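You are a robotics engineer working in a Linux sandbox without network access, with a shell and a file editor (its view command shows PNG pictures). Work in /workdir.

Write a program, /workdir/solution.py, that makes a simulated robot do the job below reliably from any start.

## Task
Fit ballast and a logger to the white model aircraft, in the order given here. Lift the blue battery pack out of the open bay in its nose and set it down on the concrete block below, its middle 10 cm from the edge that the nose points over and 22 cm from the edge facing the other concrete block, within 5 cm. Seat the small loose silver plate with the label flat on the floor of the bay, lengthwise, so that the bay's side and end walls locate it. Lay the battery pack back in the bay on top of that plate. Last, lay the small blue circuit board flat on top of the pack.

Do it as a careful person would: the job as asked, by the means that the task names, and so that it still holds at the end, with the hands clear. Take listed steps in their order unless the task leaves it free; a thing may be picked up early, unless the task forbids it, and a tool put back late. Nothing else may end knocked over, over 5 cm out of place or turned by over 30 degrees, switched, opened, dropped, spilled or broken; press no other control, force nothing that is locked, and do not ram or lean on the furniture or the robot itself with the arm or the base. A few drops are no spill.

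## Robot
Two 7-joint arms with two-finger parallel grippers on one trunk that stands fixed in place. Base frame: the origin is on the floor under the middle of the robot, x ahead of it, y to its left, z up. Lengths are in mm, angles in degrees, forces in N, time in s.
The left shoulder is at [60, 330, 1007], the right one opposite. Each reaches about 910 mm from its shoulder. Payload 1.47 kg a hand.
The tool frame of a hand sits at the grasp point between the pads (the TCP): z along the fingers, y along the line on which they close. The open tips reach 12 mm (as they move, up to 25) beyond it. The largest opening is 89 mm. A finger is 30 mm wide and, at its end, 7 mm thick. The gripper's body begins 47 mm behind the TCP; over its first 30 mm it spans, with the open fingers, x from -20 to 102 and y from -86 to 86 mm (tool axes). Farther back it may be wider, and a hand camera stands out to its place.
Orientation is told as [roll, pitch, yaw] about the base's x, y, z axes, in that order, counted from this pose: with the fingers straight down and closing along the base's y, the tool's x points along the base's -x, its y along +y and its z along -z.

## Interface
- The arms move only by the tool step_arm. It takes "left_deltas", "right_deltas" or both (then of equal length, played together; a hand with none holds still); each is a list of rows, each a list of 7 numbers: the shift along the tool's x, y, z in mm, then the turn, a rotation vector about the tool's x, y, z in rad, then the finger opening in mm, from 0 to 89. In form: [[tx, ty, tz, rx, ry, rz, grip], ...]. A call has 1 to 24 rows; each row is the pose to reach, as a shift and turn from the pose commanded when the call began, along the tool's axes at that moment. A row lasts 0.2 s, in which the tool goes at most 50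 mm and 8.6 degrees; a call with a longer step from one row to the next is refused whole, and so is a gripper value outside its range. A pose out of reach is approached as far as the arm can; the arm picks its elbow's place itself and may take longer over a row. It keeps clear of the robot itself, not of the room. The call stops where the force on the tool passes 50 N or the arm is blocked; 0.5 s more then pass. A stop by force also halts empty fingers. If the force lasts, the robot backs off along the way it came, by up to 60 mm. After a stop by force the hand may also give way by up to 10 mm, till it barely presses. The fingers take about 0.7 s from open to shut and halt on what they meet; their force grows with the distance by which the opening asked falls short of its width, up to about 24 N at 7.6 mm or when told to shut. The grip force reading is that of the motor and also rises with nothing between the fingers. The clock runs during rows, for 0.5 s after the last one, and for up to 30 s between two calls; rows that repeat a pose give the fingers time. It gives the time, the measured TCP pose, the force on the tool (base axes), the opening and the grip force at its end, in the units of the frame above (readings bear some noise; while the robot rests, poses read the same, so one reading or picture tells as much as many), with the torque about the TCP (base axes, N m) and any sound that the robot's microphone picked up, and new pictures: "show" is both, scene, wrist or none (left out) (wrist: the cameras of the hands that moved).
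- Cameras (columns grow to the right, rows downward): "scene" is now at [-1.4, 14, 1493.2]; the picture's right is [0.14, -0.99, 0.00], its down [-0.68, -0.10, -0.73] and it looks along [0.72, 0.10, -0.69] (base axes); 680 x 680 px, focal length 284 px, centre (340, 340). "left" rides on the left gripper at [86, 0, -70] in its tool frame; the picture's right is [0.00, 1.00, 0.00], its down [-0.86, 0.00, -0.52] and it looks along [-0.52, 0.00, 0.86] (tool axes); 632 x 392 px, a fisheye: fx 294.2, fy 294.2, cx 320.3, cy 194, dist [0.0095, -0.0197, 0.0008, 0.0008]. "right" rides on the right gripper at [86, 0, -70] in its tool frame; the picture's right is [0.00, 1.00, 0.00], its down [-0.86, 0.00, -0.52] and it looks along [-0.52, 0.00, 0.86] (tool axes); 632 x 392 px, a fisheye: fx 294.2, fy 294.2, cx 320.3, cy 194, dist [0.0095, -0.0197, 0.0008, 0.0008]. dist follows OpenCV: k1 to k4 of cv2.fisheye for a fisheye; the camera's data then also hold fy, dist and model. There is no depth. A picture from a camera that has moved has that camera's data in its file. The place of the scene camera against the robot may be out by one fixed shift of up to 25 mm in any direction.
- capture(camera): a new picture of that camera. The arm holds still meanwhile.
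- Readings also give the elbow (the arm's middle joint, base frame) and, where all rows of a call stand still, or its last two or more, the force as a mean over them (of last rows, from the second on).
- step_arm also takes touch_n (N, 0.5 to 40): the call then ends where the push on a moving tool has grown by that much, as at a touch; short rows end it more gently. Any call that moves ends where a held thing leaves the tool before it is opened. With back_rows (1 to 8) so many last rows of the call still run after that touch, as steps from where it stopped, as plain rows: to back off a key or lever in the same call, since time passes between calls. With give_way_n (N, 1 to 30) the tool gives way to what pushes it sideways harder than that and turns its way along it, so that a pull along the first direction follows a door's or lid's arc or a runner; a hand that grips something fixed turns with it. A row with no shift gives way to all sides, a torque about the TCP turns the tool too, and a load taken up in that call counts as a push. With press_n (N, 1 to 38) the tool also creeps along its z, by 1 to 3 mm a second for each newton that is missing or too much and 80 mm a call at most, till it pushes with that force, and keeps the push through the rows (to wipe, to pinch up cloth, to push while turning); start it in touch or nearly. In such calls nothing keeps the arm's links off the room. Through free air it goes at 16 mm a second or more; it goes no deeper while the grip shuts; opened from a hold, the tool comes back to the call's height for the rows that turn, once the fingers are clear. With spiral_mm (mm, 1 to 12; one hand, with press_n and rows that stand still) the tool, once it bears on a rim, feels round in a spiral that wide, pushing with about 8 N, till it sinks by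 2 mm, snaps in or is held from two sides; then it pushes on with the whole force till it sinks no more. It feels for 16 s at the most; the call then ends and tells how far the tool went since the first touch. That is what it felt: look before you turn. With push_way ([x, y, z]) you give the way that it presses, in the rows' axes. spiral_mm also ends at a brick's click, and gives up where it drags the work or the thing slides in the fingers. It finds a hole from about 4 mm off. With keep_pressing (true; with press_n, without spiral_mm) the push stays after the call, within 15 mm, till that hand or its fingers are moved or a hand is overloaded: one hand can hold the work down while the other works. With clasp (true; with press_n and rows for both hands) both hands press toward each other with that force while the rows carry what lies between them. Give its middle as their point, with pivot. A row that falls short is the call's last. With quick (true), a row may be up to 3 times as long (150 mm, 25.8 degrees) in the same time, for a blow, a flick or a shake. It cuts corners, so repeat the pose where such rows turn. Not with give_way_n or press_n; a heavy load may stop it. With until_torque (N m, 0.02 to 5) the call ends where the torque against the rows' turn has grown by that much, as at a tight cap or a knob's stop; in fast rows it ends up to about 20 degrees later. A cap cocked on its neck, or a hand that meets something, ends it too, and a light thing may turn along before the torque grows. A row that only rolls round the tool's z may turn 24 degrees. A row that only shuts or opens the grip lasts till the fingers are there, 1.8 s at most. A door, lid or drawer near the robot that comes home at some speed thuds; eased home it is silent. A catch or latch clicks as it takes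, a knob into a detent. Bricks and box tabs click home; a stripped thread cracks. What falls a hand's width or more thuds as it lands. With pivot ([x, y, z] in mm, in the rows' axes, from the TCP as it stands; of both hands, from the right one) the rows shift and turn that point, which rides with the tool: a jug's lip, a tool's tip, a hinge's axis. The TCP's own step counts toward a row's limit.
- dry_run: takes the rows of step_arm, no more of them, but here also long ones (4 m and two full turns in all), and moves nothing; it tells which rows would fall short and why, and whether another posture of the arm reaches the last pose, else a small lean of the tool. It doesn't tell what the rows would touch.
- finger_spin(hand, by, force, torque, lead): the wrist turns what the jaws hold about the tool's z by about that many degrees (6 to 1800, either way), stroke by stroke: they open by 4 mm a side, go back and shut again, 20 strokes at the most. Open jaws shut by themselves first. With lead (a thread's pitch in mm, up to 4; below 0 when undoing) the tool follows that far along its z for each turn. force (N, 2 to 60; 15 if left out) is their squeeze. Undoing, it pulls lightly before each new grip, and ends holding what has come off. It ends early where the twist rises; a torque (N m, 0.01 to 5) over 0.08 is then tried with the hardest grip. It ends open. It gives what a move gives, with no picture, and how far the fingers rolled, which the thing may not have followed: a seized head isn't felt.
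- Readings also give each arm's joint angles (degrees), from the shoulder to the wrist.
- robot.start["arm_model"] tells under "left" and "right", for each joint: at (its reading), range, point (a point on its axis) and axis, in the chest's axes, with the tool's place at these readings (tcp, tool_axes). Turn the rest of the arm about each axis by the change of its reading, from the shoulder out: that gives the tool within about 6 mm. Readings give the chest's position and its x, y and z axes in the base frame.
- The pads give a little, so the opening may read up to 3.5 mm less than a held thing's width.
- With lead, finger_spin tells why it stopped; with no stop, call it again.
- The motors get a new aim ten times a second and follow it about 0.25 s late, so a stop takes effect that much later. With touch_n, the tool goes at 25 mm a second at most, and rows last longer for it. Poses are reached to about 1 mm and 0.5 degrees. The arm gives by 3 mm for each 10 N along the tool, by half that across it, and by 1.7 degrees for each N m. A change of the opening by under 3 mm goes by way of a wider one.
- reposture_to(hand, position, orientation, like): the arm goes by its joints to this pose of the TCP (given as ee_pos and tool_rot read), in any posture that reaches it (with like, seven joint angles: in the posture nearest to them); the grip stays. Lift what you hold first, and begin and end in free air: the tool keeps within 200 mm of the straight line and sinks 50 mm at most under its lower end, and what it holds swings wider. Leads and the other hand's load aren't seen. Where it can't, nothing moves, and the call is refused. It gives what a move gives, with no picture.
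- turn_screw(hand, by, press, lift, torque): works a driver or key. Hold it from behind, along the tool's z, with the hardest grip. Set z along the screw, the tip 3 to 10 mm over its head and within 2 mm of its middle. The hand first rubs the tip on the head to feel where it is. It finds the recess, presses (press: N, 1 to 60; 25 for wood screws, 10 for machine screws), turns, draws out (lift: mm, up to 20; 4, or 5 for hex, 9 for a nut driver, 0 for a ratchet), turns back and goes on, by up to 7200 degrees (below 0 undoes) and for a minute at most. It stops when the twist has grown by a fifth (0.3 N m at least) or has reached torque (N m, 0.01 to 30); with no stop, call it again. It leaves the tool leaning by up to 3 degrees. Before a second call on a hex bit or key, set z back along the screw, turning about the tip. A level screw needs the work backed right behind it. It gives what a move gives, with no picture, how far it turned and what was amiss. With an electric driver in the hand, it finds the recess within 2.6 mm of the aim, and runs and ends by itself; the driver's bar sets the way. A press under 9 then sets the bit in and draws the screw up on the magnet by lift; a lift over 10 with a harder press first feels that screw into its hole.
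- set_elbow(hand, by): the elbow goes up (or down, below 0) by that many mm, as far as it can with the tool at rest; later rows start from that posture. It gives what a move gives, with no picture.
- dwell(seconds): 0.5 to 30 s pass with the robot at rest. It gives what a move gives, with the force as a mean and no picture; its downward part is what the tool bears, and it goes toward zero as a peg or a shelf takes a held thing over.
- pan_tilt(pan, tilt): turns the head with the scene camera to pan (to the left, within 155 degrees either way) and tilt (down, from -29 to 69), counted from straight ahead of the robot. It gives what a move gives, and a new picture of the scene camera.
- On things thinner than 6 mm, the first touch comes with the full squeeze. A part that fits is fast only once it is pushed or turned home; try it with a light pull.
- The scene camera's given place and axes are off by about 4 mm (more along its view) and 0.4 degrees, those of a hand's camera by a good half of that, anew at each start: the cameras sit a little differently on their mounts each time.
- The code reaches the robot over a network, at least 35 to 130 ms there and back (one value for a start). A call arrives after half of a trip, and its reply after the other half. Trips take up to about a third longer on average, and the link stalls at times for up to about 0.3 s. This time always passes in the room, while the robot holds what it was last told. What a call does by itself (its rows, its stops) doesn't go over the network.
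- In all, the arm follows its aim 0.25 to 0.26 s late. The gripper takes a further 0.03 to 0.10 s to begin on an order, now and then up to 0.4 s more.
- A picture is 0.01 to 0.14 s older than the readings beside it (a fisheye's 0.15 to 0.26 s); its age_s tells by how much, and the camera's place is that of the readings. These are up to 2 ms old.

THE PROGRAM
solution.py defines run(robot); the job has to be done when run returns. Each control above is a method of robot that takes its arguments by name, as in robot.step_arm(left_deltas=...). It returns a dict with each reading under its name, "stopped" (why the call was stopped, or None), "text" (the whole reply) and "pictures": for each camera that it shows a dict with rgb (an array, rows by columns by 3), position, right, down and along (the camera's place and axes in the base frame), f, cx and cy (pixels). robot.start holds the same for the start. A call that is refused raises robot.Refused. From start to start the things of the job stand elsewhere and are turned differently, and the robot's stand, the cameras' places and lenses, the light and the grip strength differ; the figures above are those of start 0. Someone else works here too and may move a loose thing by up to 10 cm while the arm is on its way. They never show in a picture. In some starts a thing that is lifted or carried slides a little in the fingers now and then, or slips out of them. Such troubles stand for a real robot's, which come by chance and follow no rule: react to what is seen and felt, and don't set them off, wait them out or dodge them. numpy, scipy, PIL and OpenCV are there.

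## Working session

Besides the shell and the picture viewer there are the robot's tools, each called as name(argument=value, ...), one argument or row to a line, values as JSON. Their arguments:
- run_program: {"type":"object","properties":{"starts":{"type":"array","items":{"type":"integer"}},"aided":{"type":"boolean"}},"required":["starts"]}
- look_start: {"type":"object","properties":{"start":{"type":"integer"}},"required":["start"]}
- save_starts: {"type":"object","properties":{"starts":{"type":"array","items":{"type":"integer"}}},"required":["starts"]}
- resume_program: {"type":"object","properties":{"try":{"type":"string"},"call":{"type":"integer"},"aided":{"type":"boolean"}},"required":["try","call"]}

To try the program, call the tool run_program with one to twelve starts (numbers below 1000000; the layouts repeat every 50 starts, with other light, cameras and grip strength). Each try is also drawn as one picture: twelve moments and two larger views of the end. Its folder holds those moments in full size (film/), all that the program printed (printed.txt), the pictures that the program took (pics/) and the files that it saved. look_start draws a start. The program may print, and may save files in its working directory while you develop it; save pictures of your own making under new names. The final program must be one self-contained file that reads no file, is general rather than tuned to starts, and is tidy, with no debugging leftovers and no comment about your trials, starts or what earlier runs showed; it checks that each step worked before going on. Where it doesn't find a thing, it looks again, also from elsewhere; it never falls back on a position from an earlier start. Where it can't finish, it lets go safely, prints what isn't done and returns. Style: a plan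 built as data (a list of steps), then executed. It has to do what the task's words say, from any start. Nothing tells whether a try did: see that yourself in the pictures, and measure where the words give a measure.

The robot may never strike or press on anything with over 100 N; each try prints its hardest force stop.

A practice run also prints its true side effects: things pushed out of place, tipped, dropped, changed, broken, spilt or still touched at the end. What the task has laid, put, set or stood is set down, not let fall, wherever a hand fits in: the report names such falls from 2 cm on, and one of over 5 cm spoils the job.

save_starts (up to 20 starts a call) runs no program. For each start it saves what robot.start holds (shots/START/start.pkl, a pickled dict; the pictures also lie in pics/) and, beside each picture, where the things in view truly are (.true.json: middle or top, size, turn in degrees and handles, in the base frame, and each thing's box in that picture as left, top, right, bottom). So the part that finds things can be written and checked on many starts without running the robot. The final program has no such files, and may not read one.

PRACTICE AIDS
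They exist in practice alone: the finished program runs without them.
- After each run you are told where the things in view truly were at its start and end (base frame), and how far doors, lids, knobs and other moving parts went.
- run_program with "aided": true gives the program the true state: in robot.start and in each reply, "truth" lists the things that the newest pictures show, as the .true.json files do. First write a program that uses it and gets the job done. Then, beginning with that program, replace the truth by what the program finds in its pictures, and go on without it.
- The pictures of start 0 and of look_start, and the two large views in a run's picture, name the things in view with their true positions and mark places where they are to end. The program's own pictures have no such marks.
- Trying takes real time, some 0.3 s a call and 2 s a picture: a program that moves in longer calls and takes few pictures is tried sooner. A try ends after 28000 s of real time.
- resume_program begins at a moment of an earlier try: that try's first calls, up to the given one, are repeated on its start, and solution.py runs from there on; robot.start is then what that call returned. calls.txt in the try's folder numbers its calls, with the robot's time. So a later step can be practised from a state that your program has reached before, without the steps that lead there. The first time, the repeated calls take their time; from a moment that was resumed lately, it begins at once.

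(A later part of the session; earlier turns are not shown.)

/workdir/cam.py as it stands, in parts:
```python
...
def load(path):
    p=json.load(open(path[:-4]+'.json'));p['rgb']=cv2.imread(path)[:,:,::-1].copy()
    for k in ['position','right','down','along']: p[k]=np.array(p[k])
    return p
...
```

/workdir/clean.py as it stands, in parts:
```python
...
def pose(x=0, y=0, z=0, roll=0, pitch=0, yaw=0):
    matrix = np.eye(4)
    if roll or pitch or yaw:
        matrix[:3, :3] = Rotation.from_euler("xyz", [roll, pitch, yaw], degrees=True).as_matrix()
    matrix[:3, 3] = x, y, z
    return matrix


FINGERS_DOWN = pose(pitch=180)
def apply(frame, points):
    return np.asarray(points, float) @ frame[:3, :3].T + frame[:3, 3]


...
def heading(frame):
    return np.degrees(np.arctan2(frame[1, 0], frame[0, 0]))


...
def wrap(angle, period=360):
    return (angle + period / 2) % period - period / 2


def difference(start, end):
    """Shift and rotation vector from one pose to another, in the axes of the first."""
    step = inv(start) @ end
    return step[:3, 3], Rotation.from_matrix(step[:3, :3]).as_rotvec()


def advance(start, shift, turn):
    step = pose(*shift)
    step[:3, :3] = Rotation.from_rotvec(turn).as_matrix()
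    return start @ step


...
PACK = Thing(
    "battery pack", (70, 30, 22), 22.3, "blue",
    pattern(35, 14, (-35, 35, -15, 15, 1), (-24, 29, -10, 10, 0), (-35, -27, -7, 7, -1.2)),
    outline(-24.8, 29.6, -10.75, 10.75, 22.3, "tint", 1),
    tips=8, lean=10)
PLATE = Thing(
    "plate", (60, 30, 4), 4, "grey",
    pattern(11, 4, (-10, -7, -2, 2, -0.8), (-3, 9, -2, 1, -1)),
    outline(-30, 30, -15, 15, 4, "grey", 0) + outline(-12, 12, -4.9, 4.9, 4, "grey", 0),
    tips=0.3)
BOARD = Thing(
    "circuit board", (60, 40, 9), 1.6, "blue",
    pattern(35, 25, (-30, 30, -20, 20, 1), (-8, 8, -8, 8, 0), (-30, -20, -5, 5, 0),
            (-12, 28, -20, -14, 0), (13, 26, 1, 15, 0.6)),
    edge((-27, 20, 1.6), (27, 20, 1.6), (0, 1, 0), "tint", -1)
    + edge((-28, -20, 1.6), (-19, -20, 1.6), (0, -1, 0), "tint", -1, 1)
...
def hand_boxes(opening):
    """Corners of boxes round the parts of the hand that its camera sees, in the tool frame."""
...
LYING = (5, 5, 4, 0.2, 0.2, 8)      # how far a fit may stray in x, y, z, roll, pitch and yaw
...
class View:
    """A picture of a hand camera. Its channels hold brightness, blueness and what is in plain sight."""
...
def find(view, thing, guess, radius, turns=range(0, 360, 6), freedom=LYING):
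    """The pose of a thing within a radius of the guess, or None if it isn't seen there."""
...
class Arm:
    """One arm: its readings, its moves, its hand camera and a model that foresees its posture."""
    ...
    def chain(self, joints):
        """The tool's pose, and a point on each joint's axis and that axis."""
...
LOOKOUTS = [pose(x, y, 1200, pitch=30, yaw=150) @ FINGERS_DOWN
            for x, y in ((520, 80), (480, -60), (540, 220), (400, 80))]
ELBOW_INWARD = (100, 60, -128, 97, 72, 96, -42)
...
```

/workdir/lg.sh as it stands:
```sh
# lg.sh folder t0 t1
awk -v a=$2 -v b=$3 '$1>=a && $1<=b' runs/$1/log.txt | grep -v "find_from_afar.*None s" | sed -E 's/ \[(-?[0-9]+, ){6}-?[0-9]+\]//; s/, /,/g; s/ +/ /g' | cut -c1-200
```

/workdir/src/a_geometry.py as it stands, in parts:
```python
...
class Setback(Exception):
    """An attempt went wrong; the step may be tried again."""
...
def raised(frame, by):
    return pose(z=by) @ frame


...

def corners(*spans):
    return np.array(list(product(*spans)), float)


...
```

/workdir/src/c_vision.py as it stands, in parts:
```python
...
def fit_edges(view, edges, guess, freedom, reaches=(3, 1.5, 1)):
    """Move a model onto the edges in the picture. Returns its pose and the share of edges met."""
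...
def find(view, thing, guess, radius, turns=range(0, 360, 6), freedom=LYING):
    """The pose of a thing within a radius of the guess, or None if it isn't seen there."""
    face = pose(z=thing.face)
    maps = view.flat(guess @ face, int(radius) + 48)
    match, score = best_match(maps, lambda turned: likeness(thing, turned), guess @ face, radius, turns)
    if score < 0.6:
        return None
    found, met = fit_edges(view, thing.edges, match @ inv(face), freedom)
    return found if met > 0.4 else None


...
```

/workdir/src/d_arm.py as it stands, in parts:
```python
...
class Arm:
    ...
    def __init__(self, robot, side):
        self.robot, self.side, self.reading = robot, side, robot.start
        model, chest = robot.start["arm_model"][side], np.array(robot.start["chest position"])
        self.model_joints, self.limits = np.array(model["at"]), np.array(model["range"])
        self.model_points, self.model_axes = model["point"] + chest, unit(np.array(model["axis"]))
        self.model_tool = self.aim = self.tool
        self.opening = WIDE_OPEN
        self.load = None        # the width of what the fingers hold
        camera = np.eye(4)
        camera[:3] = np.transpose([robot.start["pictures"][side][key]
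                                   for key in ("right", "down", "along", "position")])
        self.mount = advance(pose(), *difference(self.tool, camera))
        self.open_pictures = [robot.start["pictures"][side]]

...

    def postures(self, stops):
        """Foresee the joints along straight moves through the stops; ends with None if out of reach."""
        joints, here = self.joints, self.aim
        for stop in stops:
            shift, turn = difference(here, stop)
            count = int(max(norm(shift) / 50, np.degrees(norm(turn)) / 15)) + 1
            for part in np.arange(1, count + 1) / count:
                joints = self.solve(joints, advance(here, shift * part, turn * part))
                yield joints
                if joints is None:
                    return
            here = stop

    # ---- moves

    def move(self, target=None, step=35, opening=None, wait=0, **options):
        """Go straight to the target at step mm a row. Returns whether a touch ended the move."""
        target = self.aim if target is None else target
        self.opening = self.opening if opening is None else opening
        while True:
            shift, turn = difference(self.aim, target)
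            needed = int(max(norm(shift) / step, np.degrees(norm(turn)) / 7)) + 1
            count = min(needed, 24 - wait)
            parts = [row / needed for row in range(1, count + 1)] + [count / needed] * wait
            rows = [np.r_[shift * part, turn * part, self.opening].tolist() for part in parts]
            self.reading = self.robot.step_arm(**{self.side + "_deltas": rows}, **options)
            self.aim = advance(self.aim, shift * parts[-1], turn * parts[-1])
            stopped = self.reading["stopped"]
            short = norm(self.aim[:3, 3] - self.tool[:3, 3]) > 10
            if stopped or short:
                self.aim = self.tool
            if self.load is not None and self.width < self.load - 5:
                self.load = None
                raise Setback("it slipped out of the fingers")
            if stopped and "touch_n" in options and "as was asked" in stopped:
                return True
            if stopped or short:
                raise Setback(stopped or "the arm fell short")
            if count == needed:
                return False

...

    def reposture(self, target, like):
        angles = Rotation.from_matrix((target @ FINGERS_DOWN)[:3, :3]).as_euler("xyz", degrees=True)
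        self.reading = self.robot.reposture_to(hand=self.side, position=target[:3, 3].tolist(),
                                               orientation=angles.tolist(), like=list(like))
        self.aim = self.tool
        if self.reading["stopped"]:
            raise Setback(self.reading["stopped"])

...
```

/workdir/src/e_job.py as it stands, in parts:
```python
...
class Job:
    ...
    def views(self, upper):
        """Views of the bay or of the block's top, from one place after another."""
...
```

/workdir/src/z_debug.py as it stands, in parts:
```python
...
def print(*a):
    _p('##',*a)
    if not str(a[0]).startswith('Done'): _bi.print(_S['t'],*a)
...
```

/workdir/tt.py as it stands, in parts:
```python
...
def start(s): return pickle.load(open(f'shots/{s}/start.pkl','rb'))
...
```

```bash
cd /workdir; cat tt.py; sed -n 1,80p kin.py; cat > r1.py <<'E'
import clean as C, numpy as np, tt
from clean import *
class R: pass
r=R(); r.start=tt.start(12)
a=Arm(r,'left')
print(a.limits)
for bay in [(699,109),(663,74),(628,39),(663,145),(557,109)]:
  for yaw in (146,236,56):
    out=[]
    for z in (1015,1030,1045,1060,1075,590):
        j=np.array(ELBOW_INWARD,float); 
        T0=LOOKOUTS[0]; T1=pose(500,100,1070,yaw=146,pitch=10)@FINGERS_DOWN
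        b=bay if z>900 else (bay[0]-13,bay[1]-46)
        T2=pose(*b,z,yaw=yaw)@FINGERS_DOWN
        def solve(j,t):
            for _ in range(200):
                tool,points,axes=a.chain(j)
                s,tu=difference(tool,t); miss=np.r_[tool[:3,:3]@s/300,tool[:3,:3]@tu]
                if norm(miss)<0.001: return j,0
                J=np.vstack([np.cross(axes,tool[:3,3]-points).T/300,axes.T])
                c=J.T@np.linalg.solve(J@J.T+1e-3*np.eye(6),miss); j=j+np.degrees(c)*min(1,.1/abs(c).max())
            return j,norm(miss)*300
        for A,B in((T0,T1),(T1,T2)):
            s,tu=difference(A,B)
            for p in np.linspace(0,1,10): j,e=solve(j,advance(A,s*p,tu*p))
        out.append((z,int(j[3]),int(j[6]),round(e)))
    print(bay,yaw,out)
print(np.round(a.chain(j)[1]),a.chain(j)[0][:3,3])
E
python3 r1.py
```

```text
import json,pickle,glob
import numpy as np
def truth(s):
    T={}
    for c in ['left','right','scene']:
        for t in json.load(open(f'shots/{s}/pics/000_{c}.true.json'))['things']:
            T.setdefault(t['name'],t)
    return T
def start(s): return pickle.load(open(f'shots/{s}/start.pkl','rb'))
if __name__=='__main__':
  for s in range(40):
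    T=truth(s); d=start(s)
    o=f'{s:2d} '
    for n in ['battery pack','aircraft battery bay','concrete block top','shim','circuit board']:
        t=T.get(n)
        if t: o+=f"{n[:4]} {[int(x) for x in t.get('centre',t.get('top'))]} {t['yaw']:.0f} {[int(x) for x in t['size']]}| "
        else: o+=n+' none|'
    print(o, T['aircraft propeller']['now'], d['chest position'], d['head pan, tilt'])
import numpy as np
from scipy.spatial.transform import Rotation as Rot
class Kin:
    def __init__(s,start,h):
        m=start['arm_model'][h];c=np.array(start['chest position'])
        s.q0=np.array(m['at']);s.pt=np.array(m['point'])+c;s.ax=np.array(m['axis']);s.ax/=np.linalg.norm(s.ax,axis=1,keepdims=True)
        s.tcp=np.array(m['tcp'])+c;s.R=Rot.from_matrix(np.array(m['tool_axes']).T).as_matrix();s.lim=np.array(m['range'])
    def fk(s,q):
        Rs=Rot.from_rotvec(s.ax*np.radians(np.asarray(q)-s.q0)[:,None]).as_matrix()
        R=np.eye(3);t=np.zeros(3);P=[];A=[]
        for i in range(7):
            P.append(R@s.pt[i]+t);A.append(R@s.ax[i])
            t=t+R@(s.pt[i]-Rs[i]@s.pt[i]);R=R@Rs[i]
        return R@s.tcp+t,R@s.R,np.array(P),np.array(A)
    def ik(s,q,p,R,n=30,free=range(7)):
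        q=np.array(q,float);free=list(free)
        for _ in range(n):
            p1,R1,P,A=s.fk(q)
            e=np.r_[(p-p1)/1000,.3*Rot.from_matrix(R@R1.T).as_rotvec()]
            if np.linalg.norm(e)<1e-4: break
            J=np.vstack([np.cross(A,p1-P).T/1000,.3*A.T])[:,free]
            d=J.T@np.linalg.solve(J@J.T+1e-5*np.eye(6),e)
            q[free]+=np.degrees(d)*min(1,.3/abs(d).max())
        return q,np.linalg.norm(e)*1000
[[-175.  175.]
 [-116.  118.]
 [-175.  175.]
 [  -3.  181.]
 [-175.  175.]
 [ -95.  178.]
 [-175.  175.]]
(699, 109) 146 [(1015, 25, -15, 3), (1030, 18, -14, 7), (1045, 23, -14, 12), (1060, 23, -14, 17), (1075, 24, -14, 23), (590, 47, -33, 0)]
(699, 109) 236 [(1015, 24, 74, 3), (1030, 18, 75, 7), (1045, 23, 75, 12), (1060, 17, 75, 17), (1075, 24, 75, 23), (590, 47, 56, 0)]
(699, 109) 56 [(1015, 24, -105, 2), (1030, 18, -104, 7), (1045, 23, -104, 12), (1060, 28, -104, 17), (1075, 18, -104, 22), (590, 47, -123, 0)]
(663, 74) 146 [(1015, 44, -31, 0), (1030, 38, -29, 0), (1045, 28, -25, 0), (1060, 25, -11, 3), (1075, 17, -10, 8), (590, 57, -33, 0)]
(663, 74) 236 [(1015, 43, 57, 0), (1030, 38, 59, 0), (1045, 29, 63, 0), (1060, 25, 78, 3), (1075, 18, 79, 8), (590, 57, 56, 0)]
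(663, 74) 56 [(1015, 44, -120, 0), (1030, 39, -118, 0), (1045, 30, -115, 0), (1060, 25, -101, 3), (1075, 17, -100, 8), (590, 57, -123, 0)]
(628, 39) 146 [(1015, 54, -31, 0), (1030, 50, -30, 0), (1045, 45, -28, 0), (1060, 40, -26, 0), (1075, 31, -22, 0), (590, 63, -31, 0)]
(628, 39) 236 [(1015, 54, 57, 0), (1030, 50, 58, 0), (1045, 45, 60, 0), (1060, 39, 62, 0), (1075, 30, 66, 0), (590, 63, 58, 0)]
(628, 39) 56 [(1015, 55, -120, 0), (1030, 51, -118, 0), (1045, 46, -117, 0), (1060, 40, -115, 0), (1075, 32, -112, 0), (590, 63, -121, 0)]
(663, 145) 146 [(1015, 58, -42, 0), (1030, 54, -41, 0), (1045, 50, -40, 0), (1060, 45, -38, 0), (1075, 39, -36, 0), (590, 69, -44, 0)]
(663, 145) 236 [(1015, 57, 45, 0), (1030, 54, 47, 0), (1045, 50, 48, 0), (1060, 45, 50, 0), (1075, 39, 53, 0), (590, 70, 45, 0)]
(663, 145) 56 [(1015, 59, -130, 0), (1030, 55, -129, 0), (1045, 51, -128, 0), (1060, 46, -126, 0), (1075, 40, -124, 0), (590, 69, -134, 0)]
(557, 109) 146 [(1015, 87, -47, 0), (1030, 85, -46, 0), (1045, 83, -45, 0), (1060, 80, -45, 0), (1075, 77, -44, 0), (590, 94, -47, 0)]
(557, 109) 236 [(1015, 87, 40, 0), (1030, 84, 40, 0), (1045, 82, 41, 0), (1060, 79, 42, 0), (1075, 76, 42, 0), (590, 94, 43, 0)]
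(557, 109) 56 [(1015, 88, -132, 0), (1030, 86, -132, 0), (1045, 84, -131, 0), (1060, 81, -130, 0), (1075, 78, -129, 0), (590, 94, -137, 0)]
[[  60.  330. 1007.]
 [  60.  330. 1007.]
 [ 100.   40.  998.]
 [ 148.   47.  977.]
 [ 470.   45.  837.]
 [ 470.   45.  837.]
 [ 544.   63.  740.]] [543.99910399  63.00036166 590.00024517]
```

```bash
cd /workdir; cat > vw.py <<'E'
import pickle,sys,cv2,numpy as np
# vw.py out cols scale run:idx ...
out,cols,sc=sys.argv[1],int(sys.argv[2]),float(sys.argv[3]); ims=[];crop=None
for a in sys.argv[4:]:
    if ':' not in a: crop=[int(x) for x in a.split(',')];continue
    r,i=a.split(':');V=pickle.load(open(f'runs/{r}/views.pkl','rb'))
    for k in i.split(','):
        im=cv2.imdecode(V[int(k)]['picture']['rgb'],1)[...,::-1]
        if crop: im=im[crop[1]:crop[3],crop[0]:crop[2]]
        im=cv2.resize(im,None,fx=sc,fy=sc,interpolation=cv2.INTER_CUBIC);cv2.putText(im,f'{r}:{k}',(4,14),0,0.5,(0,0,255),1);ims.append(im)
while len(ims)%cols: ims.append(ims[0]*0)
cv2.imwrite('v/'+out,np.vstack([np.hstack(ims[i:i+cols]) for i in range(0,len(ims),cols)]))
E
python3 vw.py a1.png 2 1 007_start25:14,12 007_start24:14 007_start15:23 007_start20:15 007_start16:14
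```

```text
(no output)
```

View /workdir/v/a1.png

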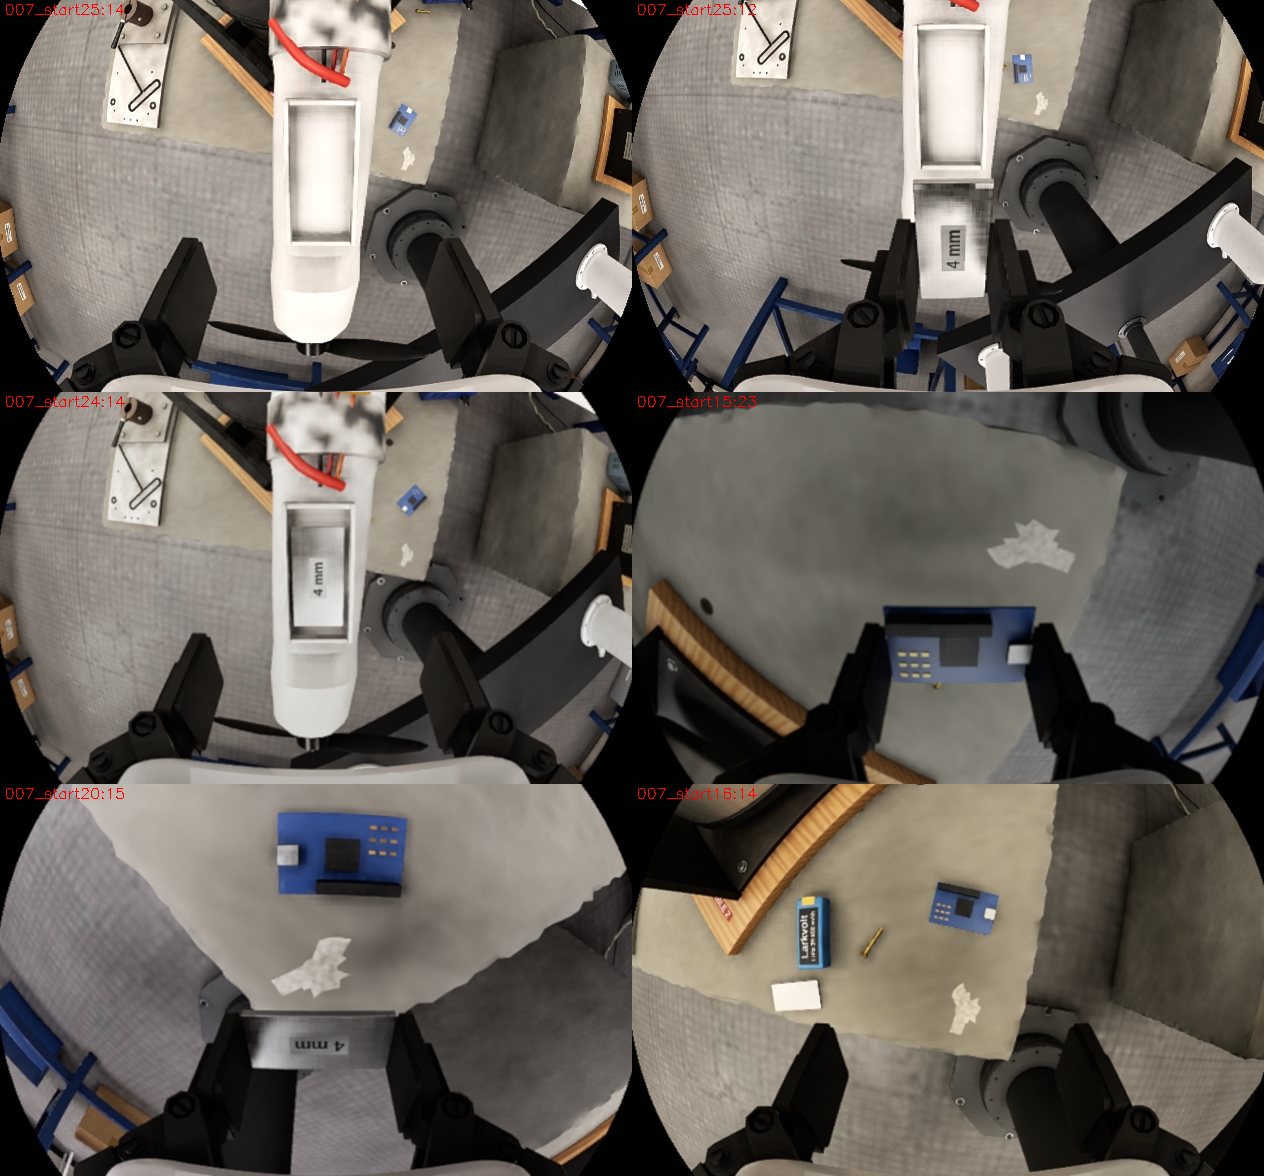

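```bash
cd /workdir; cat > ev.py <<'E'
import pickle,glob,sys,cv2,numpy as np, clean as C
from clean import *
NAME={'shim':PLATE,'circuit board':BOARD,'battery pack':PACK}
def views(pat):
    for d in sorted(glob.glob(pat)):
        try: V=pickle.load(open(d+'/views.pkl','rb'))
        except Exception: continue
        for i,v in enumerate(V):
            v['id']=f'{d[5:]}:{i}'
            if i>=2: yield v
def mk(v,hide=True):
    p=dict(v['picture']);p['rgb']=cv2.imdecode(p['rgb'],1)
    return View(p,v['camera'],[apply(v['tool'],b) for b in hand_boxes(v['width'])] if hide else [])
def tf(v,n):
    t=v['truth'].get(n)
    if not t: return None
    c=t['centre'];return pose(c[0],c[1],c[2]-{'shim':2,'circuit board':4 if c[2]<600 else 4.5,'battery pack':11}[n],yaw=t['yaw']-(90 if n=='battery pack' else 0))
S={}
_b,_f=C.best_match,C.fit_edges
def b(*a,**k):
    r=_b(*a,**k);S['s']=r[1];S['m']=0;return r
def f(*a,**k):
    r=_f(*a,**k);S['m']=r[1];return r
C.best_match=b;C.fit_edges=f
E
cat > ev1.py <<'E'
from ev import *
import collections
R=collections.defaultdict(list)
for v in views('runs/00[67]_*'):
    for n,th in NAME.items():
        T=tf(v,n)
        if T is None or v['truth'][n]['tilt']>1 or v['load']: continue
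        p=apply(inv(v['tool']),T[:3,3])
        if norm(p[:2])>25 or p[2]>100: continue
        w=mk(v); 
        rel=abs(wrap(heading(T)-heading(v['tool']),180))>45
        for name,fr in (('free',LYING),('fix',(5,5,.1,.1,.1,8))):
            r=C.find(w,th,T@pose(2,1,0,yaw=2),15,freedom=fr)
            if r is None: print(v['id'],n,name,S);continue
            e=r[:3,3]-T[:3,3];e=pose(yaw=heading(v['tool']))[:3,:3].T@e
            R[n,T[2,3]>900,rel,name].append([*e,wrap(heading(r)-heading(T),180),S['s'],S['m']])
np.set_printoptions(precision=2,suppress=True)
for k in sorted(R):
    a=np.array(R[k]);print(k,len(a),a.mean(0),a.std(0)[:4],a.min(0)[4:])
E
python3 ev1.py
```

```text
006_start0:20 shim free {'s': 0.5900079011917114, 'm': 0}
006_start0:20 shim fix {'s': 0.5900079011917114, 'm': 0}
006_start0:24 shim free {'s': -0.22141587734222412, 'm': 0}
006_start0:24 shim fix {'s': -0.22141587734222412, 'm': 0}
006_start0:24 battery pack free {'s': 0.5260686874389648, 'm': 0}
006_start0:24 battery pack fix {'s': 0.5260686874389648, 'm': 0}
007_start10:21 shim free {'s': 0.5576924085617065, 'm': 0}
007_start10:21 shim fix {'s': 0.5576924085617065, 'm': 0}
007_start10:29 shim free {'s': -0.30328434705734253, 'm': 0}
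007_start10:29 shim fix {'s': -0.30328434705734253, 'm': 0}
007_start10:29 battery pack free {'s': 0.5360142588615417, 'm': 0}
007_start10:29 battery pack fix {'s': 0.5360142588615417, 'm': 0}
007_start12:19 shim free {'s': 0.5877634882926941, 'm': 0}
007_start12:19 shim fix {'s': 0.5877634882926941, 'm': 0}
007_start12:23 shim free {'s': -0.1341930627822876, 'm': 0}
007_start12:23 shim fix {'s': -0.1341930627822876, 'm': 0}
007_start12:23 battery pack free {'s': 0.48783788084983826, 'm': 0}
007_start12:23 battery pack fix {'s': 0.48783788084983826, 'm': 0}
007_start12:24 shim free {'s': -0.13822484016418457, 'm': 0}
007_start12:24 shim fix {'s': -0.13822484016418457, 'm': 0}
007_start12:24 battery pack free {'s': 0.48835235834121704, 'm': 0}
007_start12:24 battery pack fix {'s': 0.48835235834121704, 'm': 0}
007_start12:25 shim free {'s': -0.1315614879131317, 'm': 0}
007_start12:25 shim fix {'s': -0.1315614879131317, 'm': 0}
007_start12:25 battery pack free {'s': 0.48870617151260376, 'm': 0}
007_start12:25 battery pack fix {'s': 0.48870617151260376, 'm': 0}
007_start12:26 shim free {'s': -0.13914567232131958, 'm': 0}
007_start12:26 shim fix {'s': -0.13914567232131958, 'm': 0}
007_start12:26 battery pack free {'s': 0.4884585738182068, 'm': 0}
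007_start12:26 battery pack fix {'s': 0.4884585738182068, 'm': 0}
007_start12:27 shim free {'s': -0.14029648900032043, 'm': 0}
007_start12:27 shim fix {'s': -0.14029648900032043, 'm': 0}
007_start12:27 battery pack free {'s': 0.48866191506385803, 'm': 0}
007_start12:27 battery pack fix {'s': 0.48866191506385803, 'm': 0}
007_start12:28 shim free {'s': -0.13398319482803345, 'm': 0}
007_start12:28 shim fix {'s': -0.13398319482803345, 'm': 0}
007_start12:28 battery pack free {'s': 0.4879726767539978, 'm': 0}
007_start12:28 battery pack fix {'s': 0.4879726767539978, 'm': 0}
007_start12:29 shim free {'s': -0.1344706118106842, 'm': 0}
007_start12:29 shim fix {'s': -0.1344706118106842, 'm': 0}
007_start12:29 battery pack free {'s': 0.4897810220718384, 'm': 0}
007_start12:29 battery pack fix {'s': 0.4897810220718384, 'm': 0}
007_start12:30 shim free {'s': -0.1377067267894745, 'm': 0}
007_start12:30 shim fix {'s': -0.1377067267894745, 'm': 0}
007_start12:30 battery pack free {'s': 0.4894861578941345, 'm': 0}
007_start12:30 battery pack fix {'s': 0.4894861578941345, 'm': 0}
007_start14:19 shim free {'s': 0.559727668762207, 'm': 0}
007_start14:19 shim fix {'s': 0.559727668762207, 'm': 0}
007_start14:23 shim free {'s': -0.23226803541183472, 'm': 0}
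007_start14:23 shim fix {'s': -0.23226803541183472, 'm': 0}
007_start14:23 battery pack free {'s': 0.5229149460792542, 'm': 0}
007_start14:23 battery pack fix {'s': 0.5229149460792542, 'm': 0}
007_start15:17 shim free {'s': 0.5427488684654236, 'm': 0}
007_start15:17 shim fix {'s': 0.5427488684654236, 'm': 0}
007_start20:24 shim free {'s': 0.5886313915252686, 'm': 0}
007_start20:24 shim fix {'s': 0.5886313915252686, 'm': 0}
007_start20:28 shim free {'s': -0.1367529332637787, 'm': 0}
007_start20:28 shim fix {'s': -0.1367529332637787, 'm': 0}
007_start20:28 battery pack free {'s': 0.466407835483551, 'm': 0}
007_start20:28 battery pack fix {'s': 0.466407835483551, 'm': 0}
007_start20:29 shim free {'s': -0.12107992172241211, 'm': 0}
007_start20:29 shim fix {'s': -0.12107992172241211, 'm': 0}
007_start20:29 battery pack free {'s': 0.46439802646636963, 'm': 0}
007_start20:29 battery pack fix {'s': 0.46439802646636963, 'm': 0}
007_start32:23 shim free {'s': 0.582059383392334, 'm': 0}
007_start32:23 shim fix {'s': 0.582059383392334, 'm': 0}
007_start32:27 shim free {'s': -0.11994409561157227, 'm': 0}
007_start32:27 shim fix {'s': -0.11994409561157227, 'm': 0}
007_start32:27 battery pack free {'s': 0.4652613699436188, 'm': 0}
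007_start32:27 battery pack fix {'s': 0.4652613699436188, 'm': 0}
007_start6:32 shim free {'s': 0.5858979225158691, 'm': 0}
007_start6:32 shim fix {'s': 0.5858979225158691, 'm': 0}
007_start6:36 shim free {'s': -0.2958950400352478, 'm': 0}
007_start6:36 shim fix {'s': -0.2958950400352478, 'm': 0}
007_start6:36 battery pack free {'s': 0.5139313340187073, 'm': 0}
007_start6:36 battery pack fix {'s': 0.5139313340187073, 'm': 0}
('battery pack', np.False_, np.False_, 'fix') 9 [-0.12  0.15  0.02  0.1   0.84  1.  ] [0.37 0.32 0.06 0.24] [0.82 1.  ]
('battery pack', np.False_, np.False_, 'free') 9 [0.03 0.15 0.36 0.11 0.84 1.  ] [0.3  0.32 0.85 0.24] [0.82 1.  ]
('battery pack', np.True_, np.False_, 'fix') 49 [-0.14  0.22  0.05 -0.3   0.84  0.99] [0.34 0.28 0.05 0.12] [0.81 0.82]
('battery pack', np.True_, np.False_, 'free') 49 [ 0.03  0.22  0.66 -0.3   0.84  1.  ] [0.39 0.28 0.71 0.12] [0.81 0.98]
('circuit board', np.False_, np.False_, 'fix') 7 [ 0.1  -0.06 -0.08 -0.3   0.82  0.99] [0.42 0.39 0.01 0.34] [0.74 0.94]
('circuit board', np.False_, np.False_, 'free') 7 [-0.46 -0.04 -1.33 -0.08  0.82  1.  ] [0.24 0.32 0.48 0.28] [0.74 1.  ]
('circuit board', np.False_, np.True_, 'fix') 2 [-0.03  0.48 -0.07 -0.07  0.77  1.  ] [0.25 0.19 0.02 0.06] [0.73 1.  ]
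('circuit board', np.False_, np.True_, 'free') 2 [-0.41  0.46 -1.    0.02  0.77  1.  ] [0.28 0.13 0.31 0.08] [0.73 1.  ]
('circuit board', np.True_, np.False_, 'fix') 15 [ 0.66  0.22 -0.04 -0.32  0.75  0.82] [0.28 0.16 0.02 0.37] [0.74 0.71]
('circuit board', np.True_, np.False_, 'free') 15 [-0.18  0.3  -1.71 -0.15  0.75  0.88] [0.35 0.23 0.42 0.27] [0.74 0.83]
('shim', np.False_, np.False_, 'fix') 18 [ 0.71  0.1  -0.1   0.07  0.92  0.89] [0.61 0.35 0.04 0.42] [0.88 0.64]
('shim', np.False_, np.False_, 'free') 18 [-0.2   0.07 -1.84  0.01  0.92  0.94] [0.73 0.33 1.01 0.3 ] [0.88 0.77]
('shim', np.False_, np.True_, 'fix') 2 [ 0.23  0.49 -0.1   0.47  0.91  0.88] [0.39 0.19 0.04 0.45] [0.89 0.78]
('shim', np.False_, np.True_, 'free') 2 [-0.54  0.39 -1.49  0.47  0.91  0.89] [0.46 0.13 0.16 0.35] [0.89 0.78]
('shim', np.True_, np.False_, 'fix') 28 [ 0.53 -0.1  -0.06 -0.27  0.93  0.86] [0.28 0.25 0.03 0.54] [0.89 0.54]
('shim', np.True_, np.False_, 'free') 28 [ 0.17 -0.07 -1.06 -0.18  0.93  0.91] [0.33 0.15 0.71 0.2 ] [0.89 0.79]
```

```bash
cd /workdir; grep -h "check_hold" runs/007_start15/log.txt | sed -n '4,5p' | cut -c1-200; sh lg.sh 007_start12 205 216; sh lg.sh 007_start6 224 240 | grep find; cp -r src src_v1; python3 - <<'E'
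s=open('src/d_arm.py').read()
a=s.index('    def postures(self, stops):'); b=s.index('    def reposture(')
s=s[:a]+'''    def postures(self, stops):
        """Foresee the joints along straight moves through the stops; ends with None if out of reach."""
        joints = self.joints
        for tool in waypoints([self.aim, *stops], 50, 15):
            joints = self.solve(joints, tool)
            yield joints
            if joints is None:
                return

    # ---- moves

    def move(self, *stops, step=42, opening=None, wait=0, **options):
        """Go straight through the stops at step mm a row. Returns whether a touch ended the move."""
        self.opening = self.opening if opening is None else opening
        stops = stops or [self.aim]
        path = waypoints([self.aim, *stops], step, 8) + [stops[-1]] * wait
        for first in range(0, len(path), 24):
            part = path[first:first + 24]
            rows = [[*np.concatenate(difference(self.aim, tool)).tolist(), float(self.opening)] for tool in part]
            self.reading = self.robot.step_arm(**{self.side + "_deltas": rows}, **options)
            trouble = self.reading["stopped"]
            if not trouble and norm((part[-1] - self.tool)[:3, 3]) > 10:
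                trouble = "the arm fell short"
            self.aim = self.tool if trouble else part[-1]
            if self.loaded and self.width < 1.5:
                self.loaded = False
                raise Setback("the load slipped out of the fingers")
            if trouble and "touch_n" in options and "as was asked" in trouble:
                return True
            if trouble:
                raise Setback(trouble)
        return False

    def feel(self, target, above, below):
        """Come down slowly on the target. Returns how far above it something was touched, or None."""
        self.move(raised(target, above), step=12, wait=1)
        if self.move(raised(target, -below), step=1.5, touch_n=3):
            return self.tool[2, 3] - target[2, 3]
        return None

'''+s[b:]
s=s.replace("self.load = None        # the width of what the fingers hold","self.loaded = False")
open('src/d_arm.py','w').write(s)
s=open('src/a_geometry.py').read()
s=s.replace('''def corners(*spans):''','''def waypoints(stops, step, turn_step):
    """Poses along straight moves from the first stop through the others, at least one for each."""
    path = []
    for start, end in zip(stops, stops[1:]):
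        shift, turn = difference(start, end)
        count = int(max(norm(shift) / step, np.degrees(norm(turn)) / turn_step)) + 1
        path += [advance(start, shift * part, turn * part) for part in np.arange(1, count + 1) / count]
    return path


def corners(*spans):''')
open('src/a_geometry.py','w').write(s)
s=open('src/c_vision.py').read()
s=s.replace('''    if score < 0.6:
        return None
    found, met = fit_edges(view, thing.edges, match @ inv(face), freedom)
    return found if met > 0.4 else None''','''    if score < 0.55:
        return None
    found, met = fit_edges(view, thing.edges, match @ inv(face), freedom)
    return found if score + met > 1.3 else None''')
open('src/c_vision.py','w').write(s)
E
grep -B2 -A3 "fell short" runs/007_start1/log.txt | cut -c1-220
```

```text
 209.4 find check_hold v 23 circuit board None s 0.42 m None true [518.0, -85.0, 607.0] 146.0 0
 222.3 find check_hold v 25 circuit board None s 0.42 m None true [519.0, -85.0, 607.0] 146.0 0
 205.7 . 136 l [692.1,114.4,1058.6] [0.0,10.5,146.2] w 40.0 27.9 F [0.2,-0.7,0.2] 
 208.5 . 137 l [691.9,114.7,1047.2] [0.0,10.4,146.2] w 40.0 27.6 F [-0.1,0.0,1.5] T stopped in row 11 (left hand): touch
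 209.7 . 138 l [692.0,114.8,1047.1] [0.0,10.5,146.2] w 43.9 0.1 F [0.3,0.2,0.4] 
 210.9 . 139 l [692.0,114.8,1047.1] [0.0,10.5,146.2] w 52.2 0.0 F [0.2,0.1,-0.3] 
 211.8 . 140 l [691.9,114.8,1069.9] [0.0,10.4,146.3] w 52.2 0.1 F [-0.5,0.6,-0.6] 
 212.6 . 141 l [678.3,123.5,1069.9] [0.3,15.4,145.9] w 52.2 0.0 F [0.8,-0.4,0.0] 
 213.8 . 142 l [677.9,123.4,1069.8] [0.2,15.4,145.8] w 88.8 0.2 F [0.0,0.4,-0.1] 
 214.7 . 143 l [677.9,123.5,1069.7] [0.2,15.4,145.8] w 88.8 0.0 F [-0.6,0.0,0.2] PIC 
 214.7 find locate v 23 circuit board [696.6,112.8,1020.7,-4.6,8.4,-32.7] s 0.76 m 0.9 true [695.0,112.0,1025.0] 146.0 0 ERR [ 1.6 0.8 -4.3]
 214.7 ## Setback: there is no way to grip the circuit board
 215.7 . 144 l [677.9,123.4,1069.7] [0.2,15.4,145.8] w 88.8 0.0 F [-0.4,0.6,0.5] 
 232.1 find find_on_block v 29 battery pack [550.1,131.3,558.6,0.1,-0.0,145.2] s 0.79 m 1.0 true [551.0,130.0,561.0] -125.0 0 ERR [-0.9 1.3 -2.4]
 238.6 find hover v 30 battery pack [551.0,129.8,562.8,0.0,0.0,145.2] s 0.91 m 1.0 true [551.0,130.0,561.0] -125.0 0 ERR [ 0. -0.2 1.8]
 118.4 find find_on_block v 15 plate None s 0.57 m None true [334.0, -13.0, 2.0] 5.0 180
 121.3    . 81 l [519.7, 23.0, 616.3] [0.2, 24.0, 145.4] w 89.0 0.1 F [1.0, 0.4, -0.2] [103, 97, -67, 113, 128, 58, -58]   
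 121.3 ## Setback: the arm fell short
 122.6    . 82 l [522.1, 22.6, 741.8] [0.2, 25.0, 145.7] w 89.0 0.1 F [1.1, -0.1, 0.3] [107, 88, -80, 122, 115, 66, -56]   
 123.6    . 83 l [522.4, 22.3, 741.6] [0.3, 25.0, 145.7] w 89.0 0.1 F [-0.3, 0.6, -0.1] [107, 88, -80, 122, 115, 66, -56]  PIC 
 123.6 find find_on_block v 16 plate None s 0.56 m None true [334.0, -13.0, 2.0] 5.0 180
```

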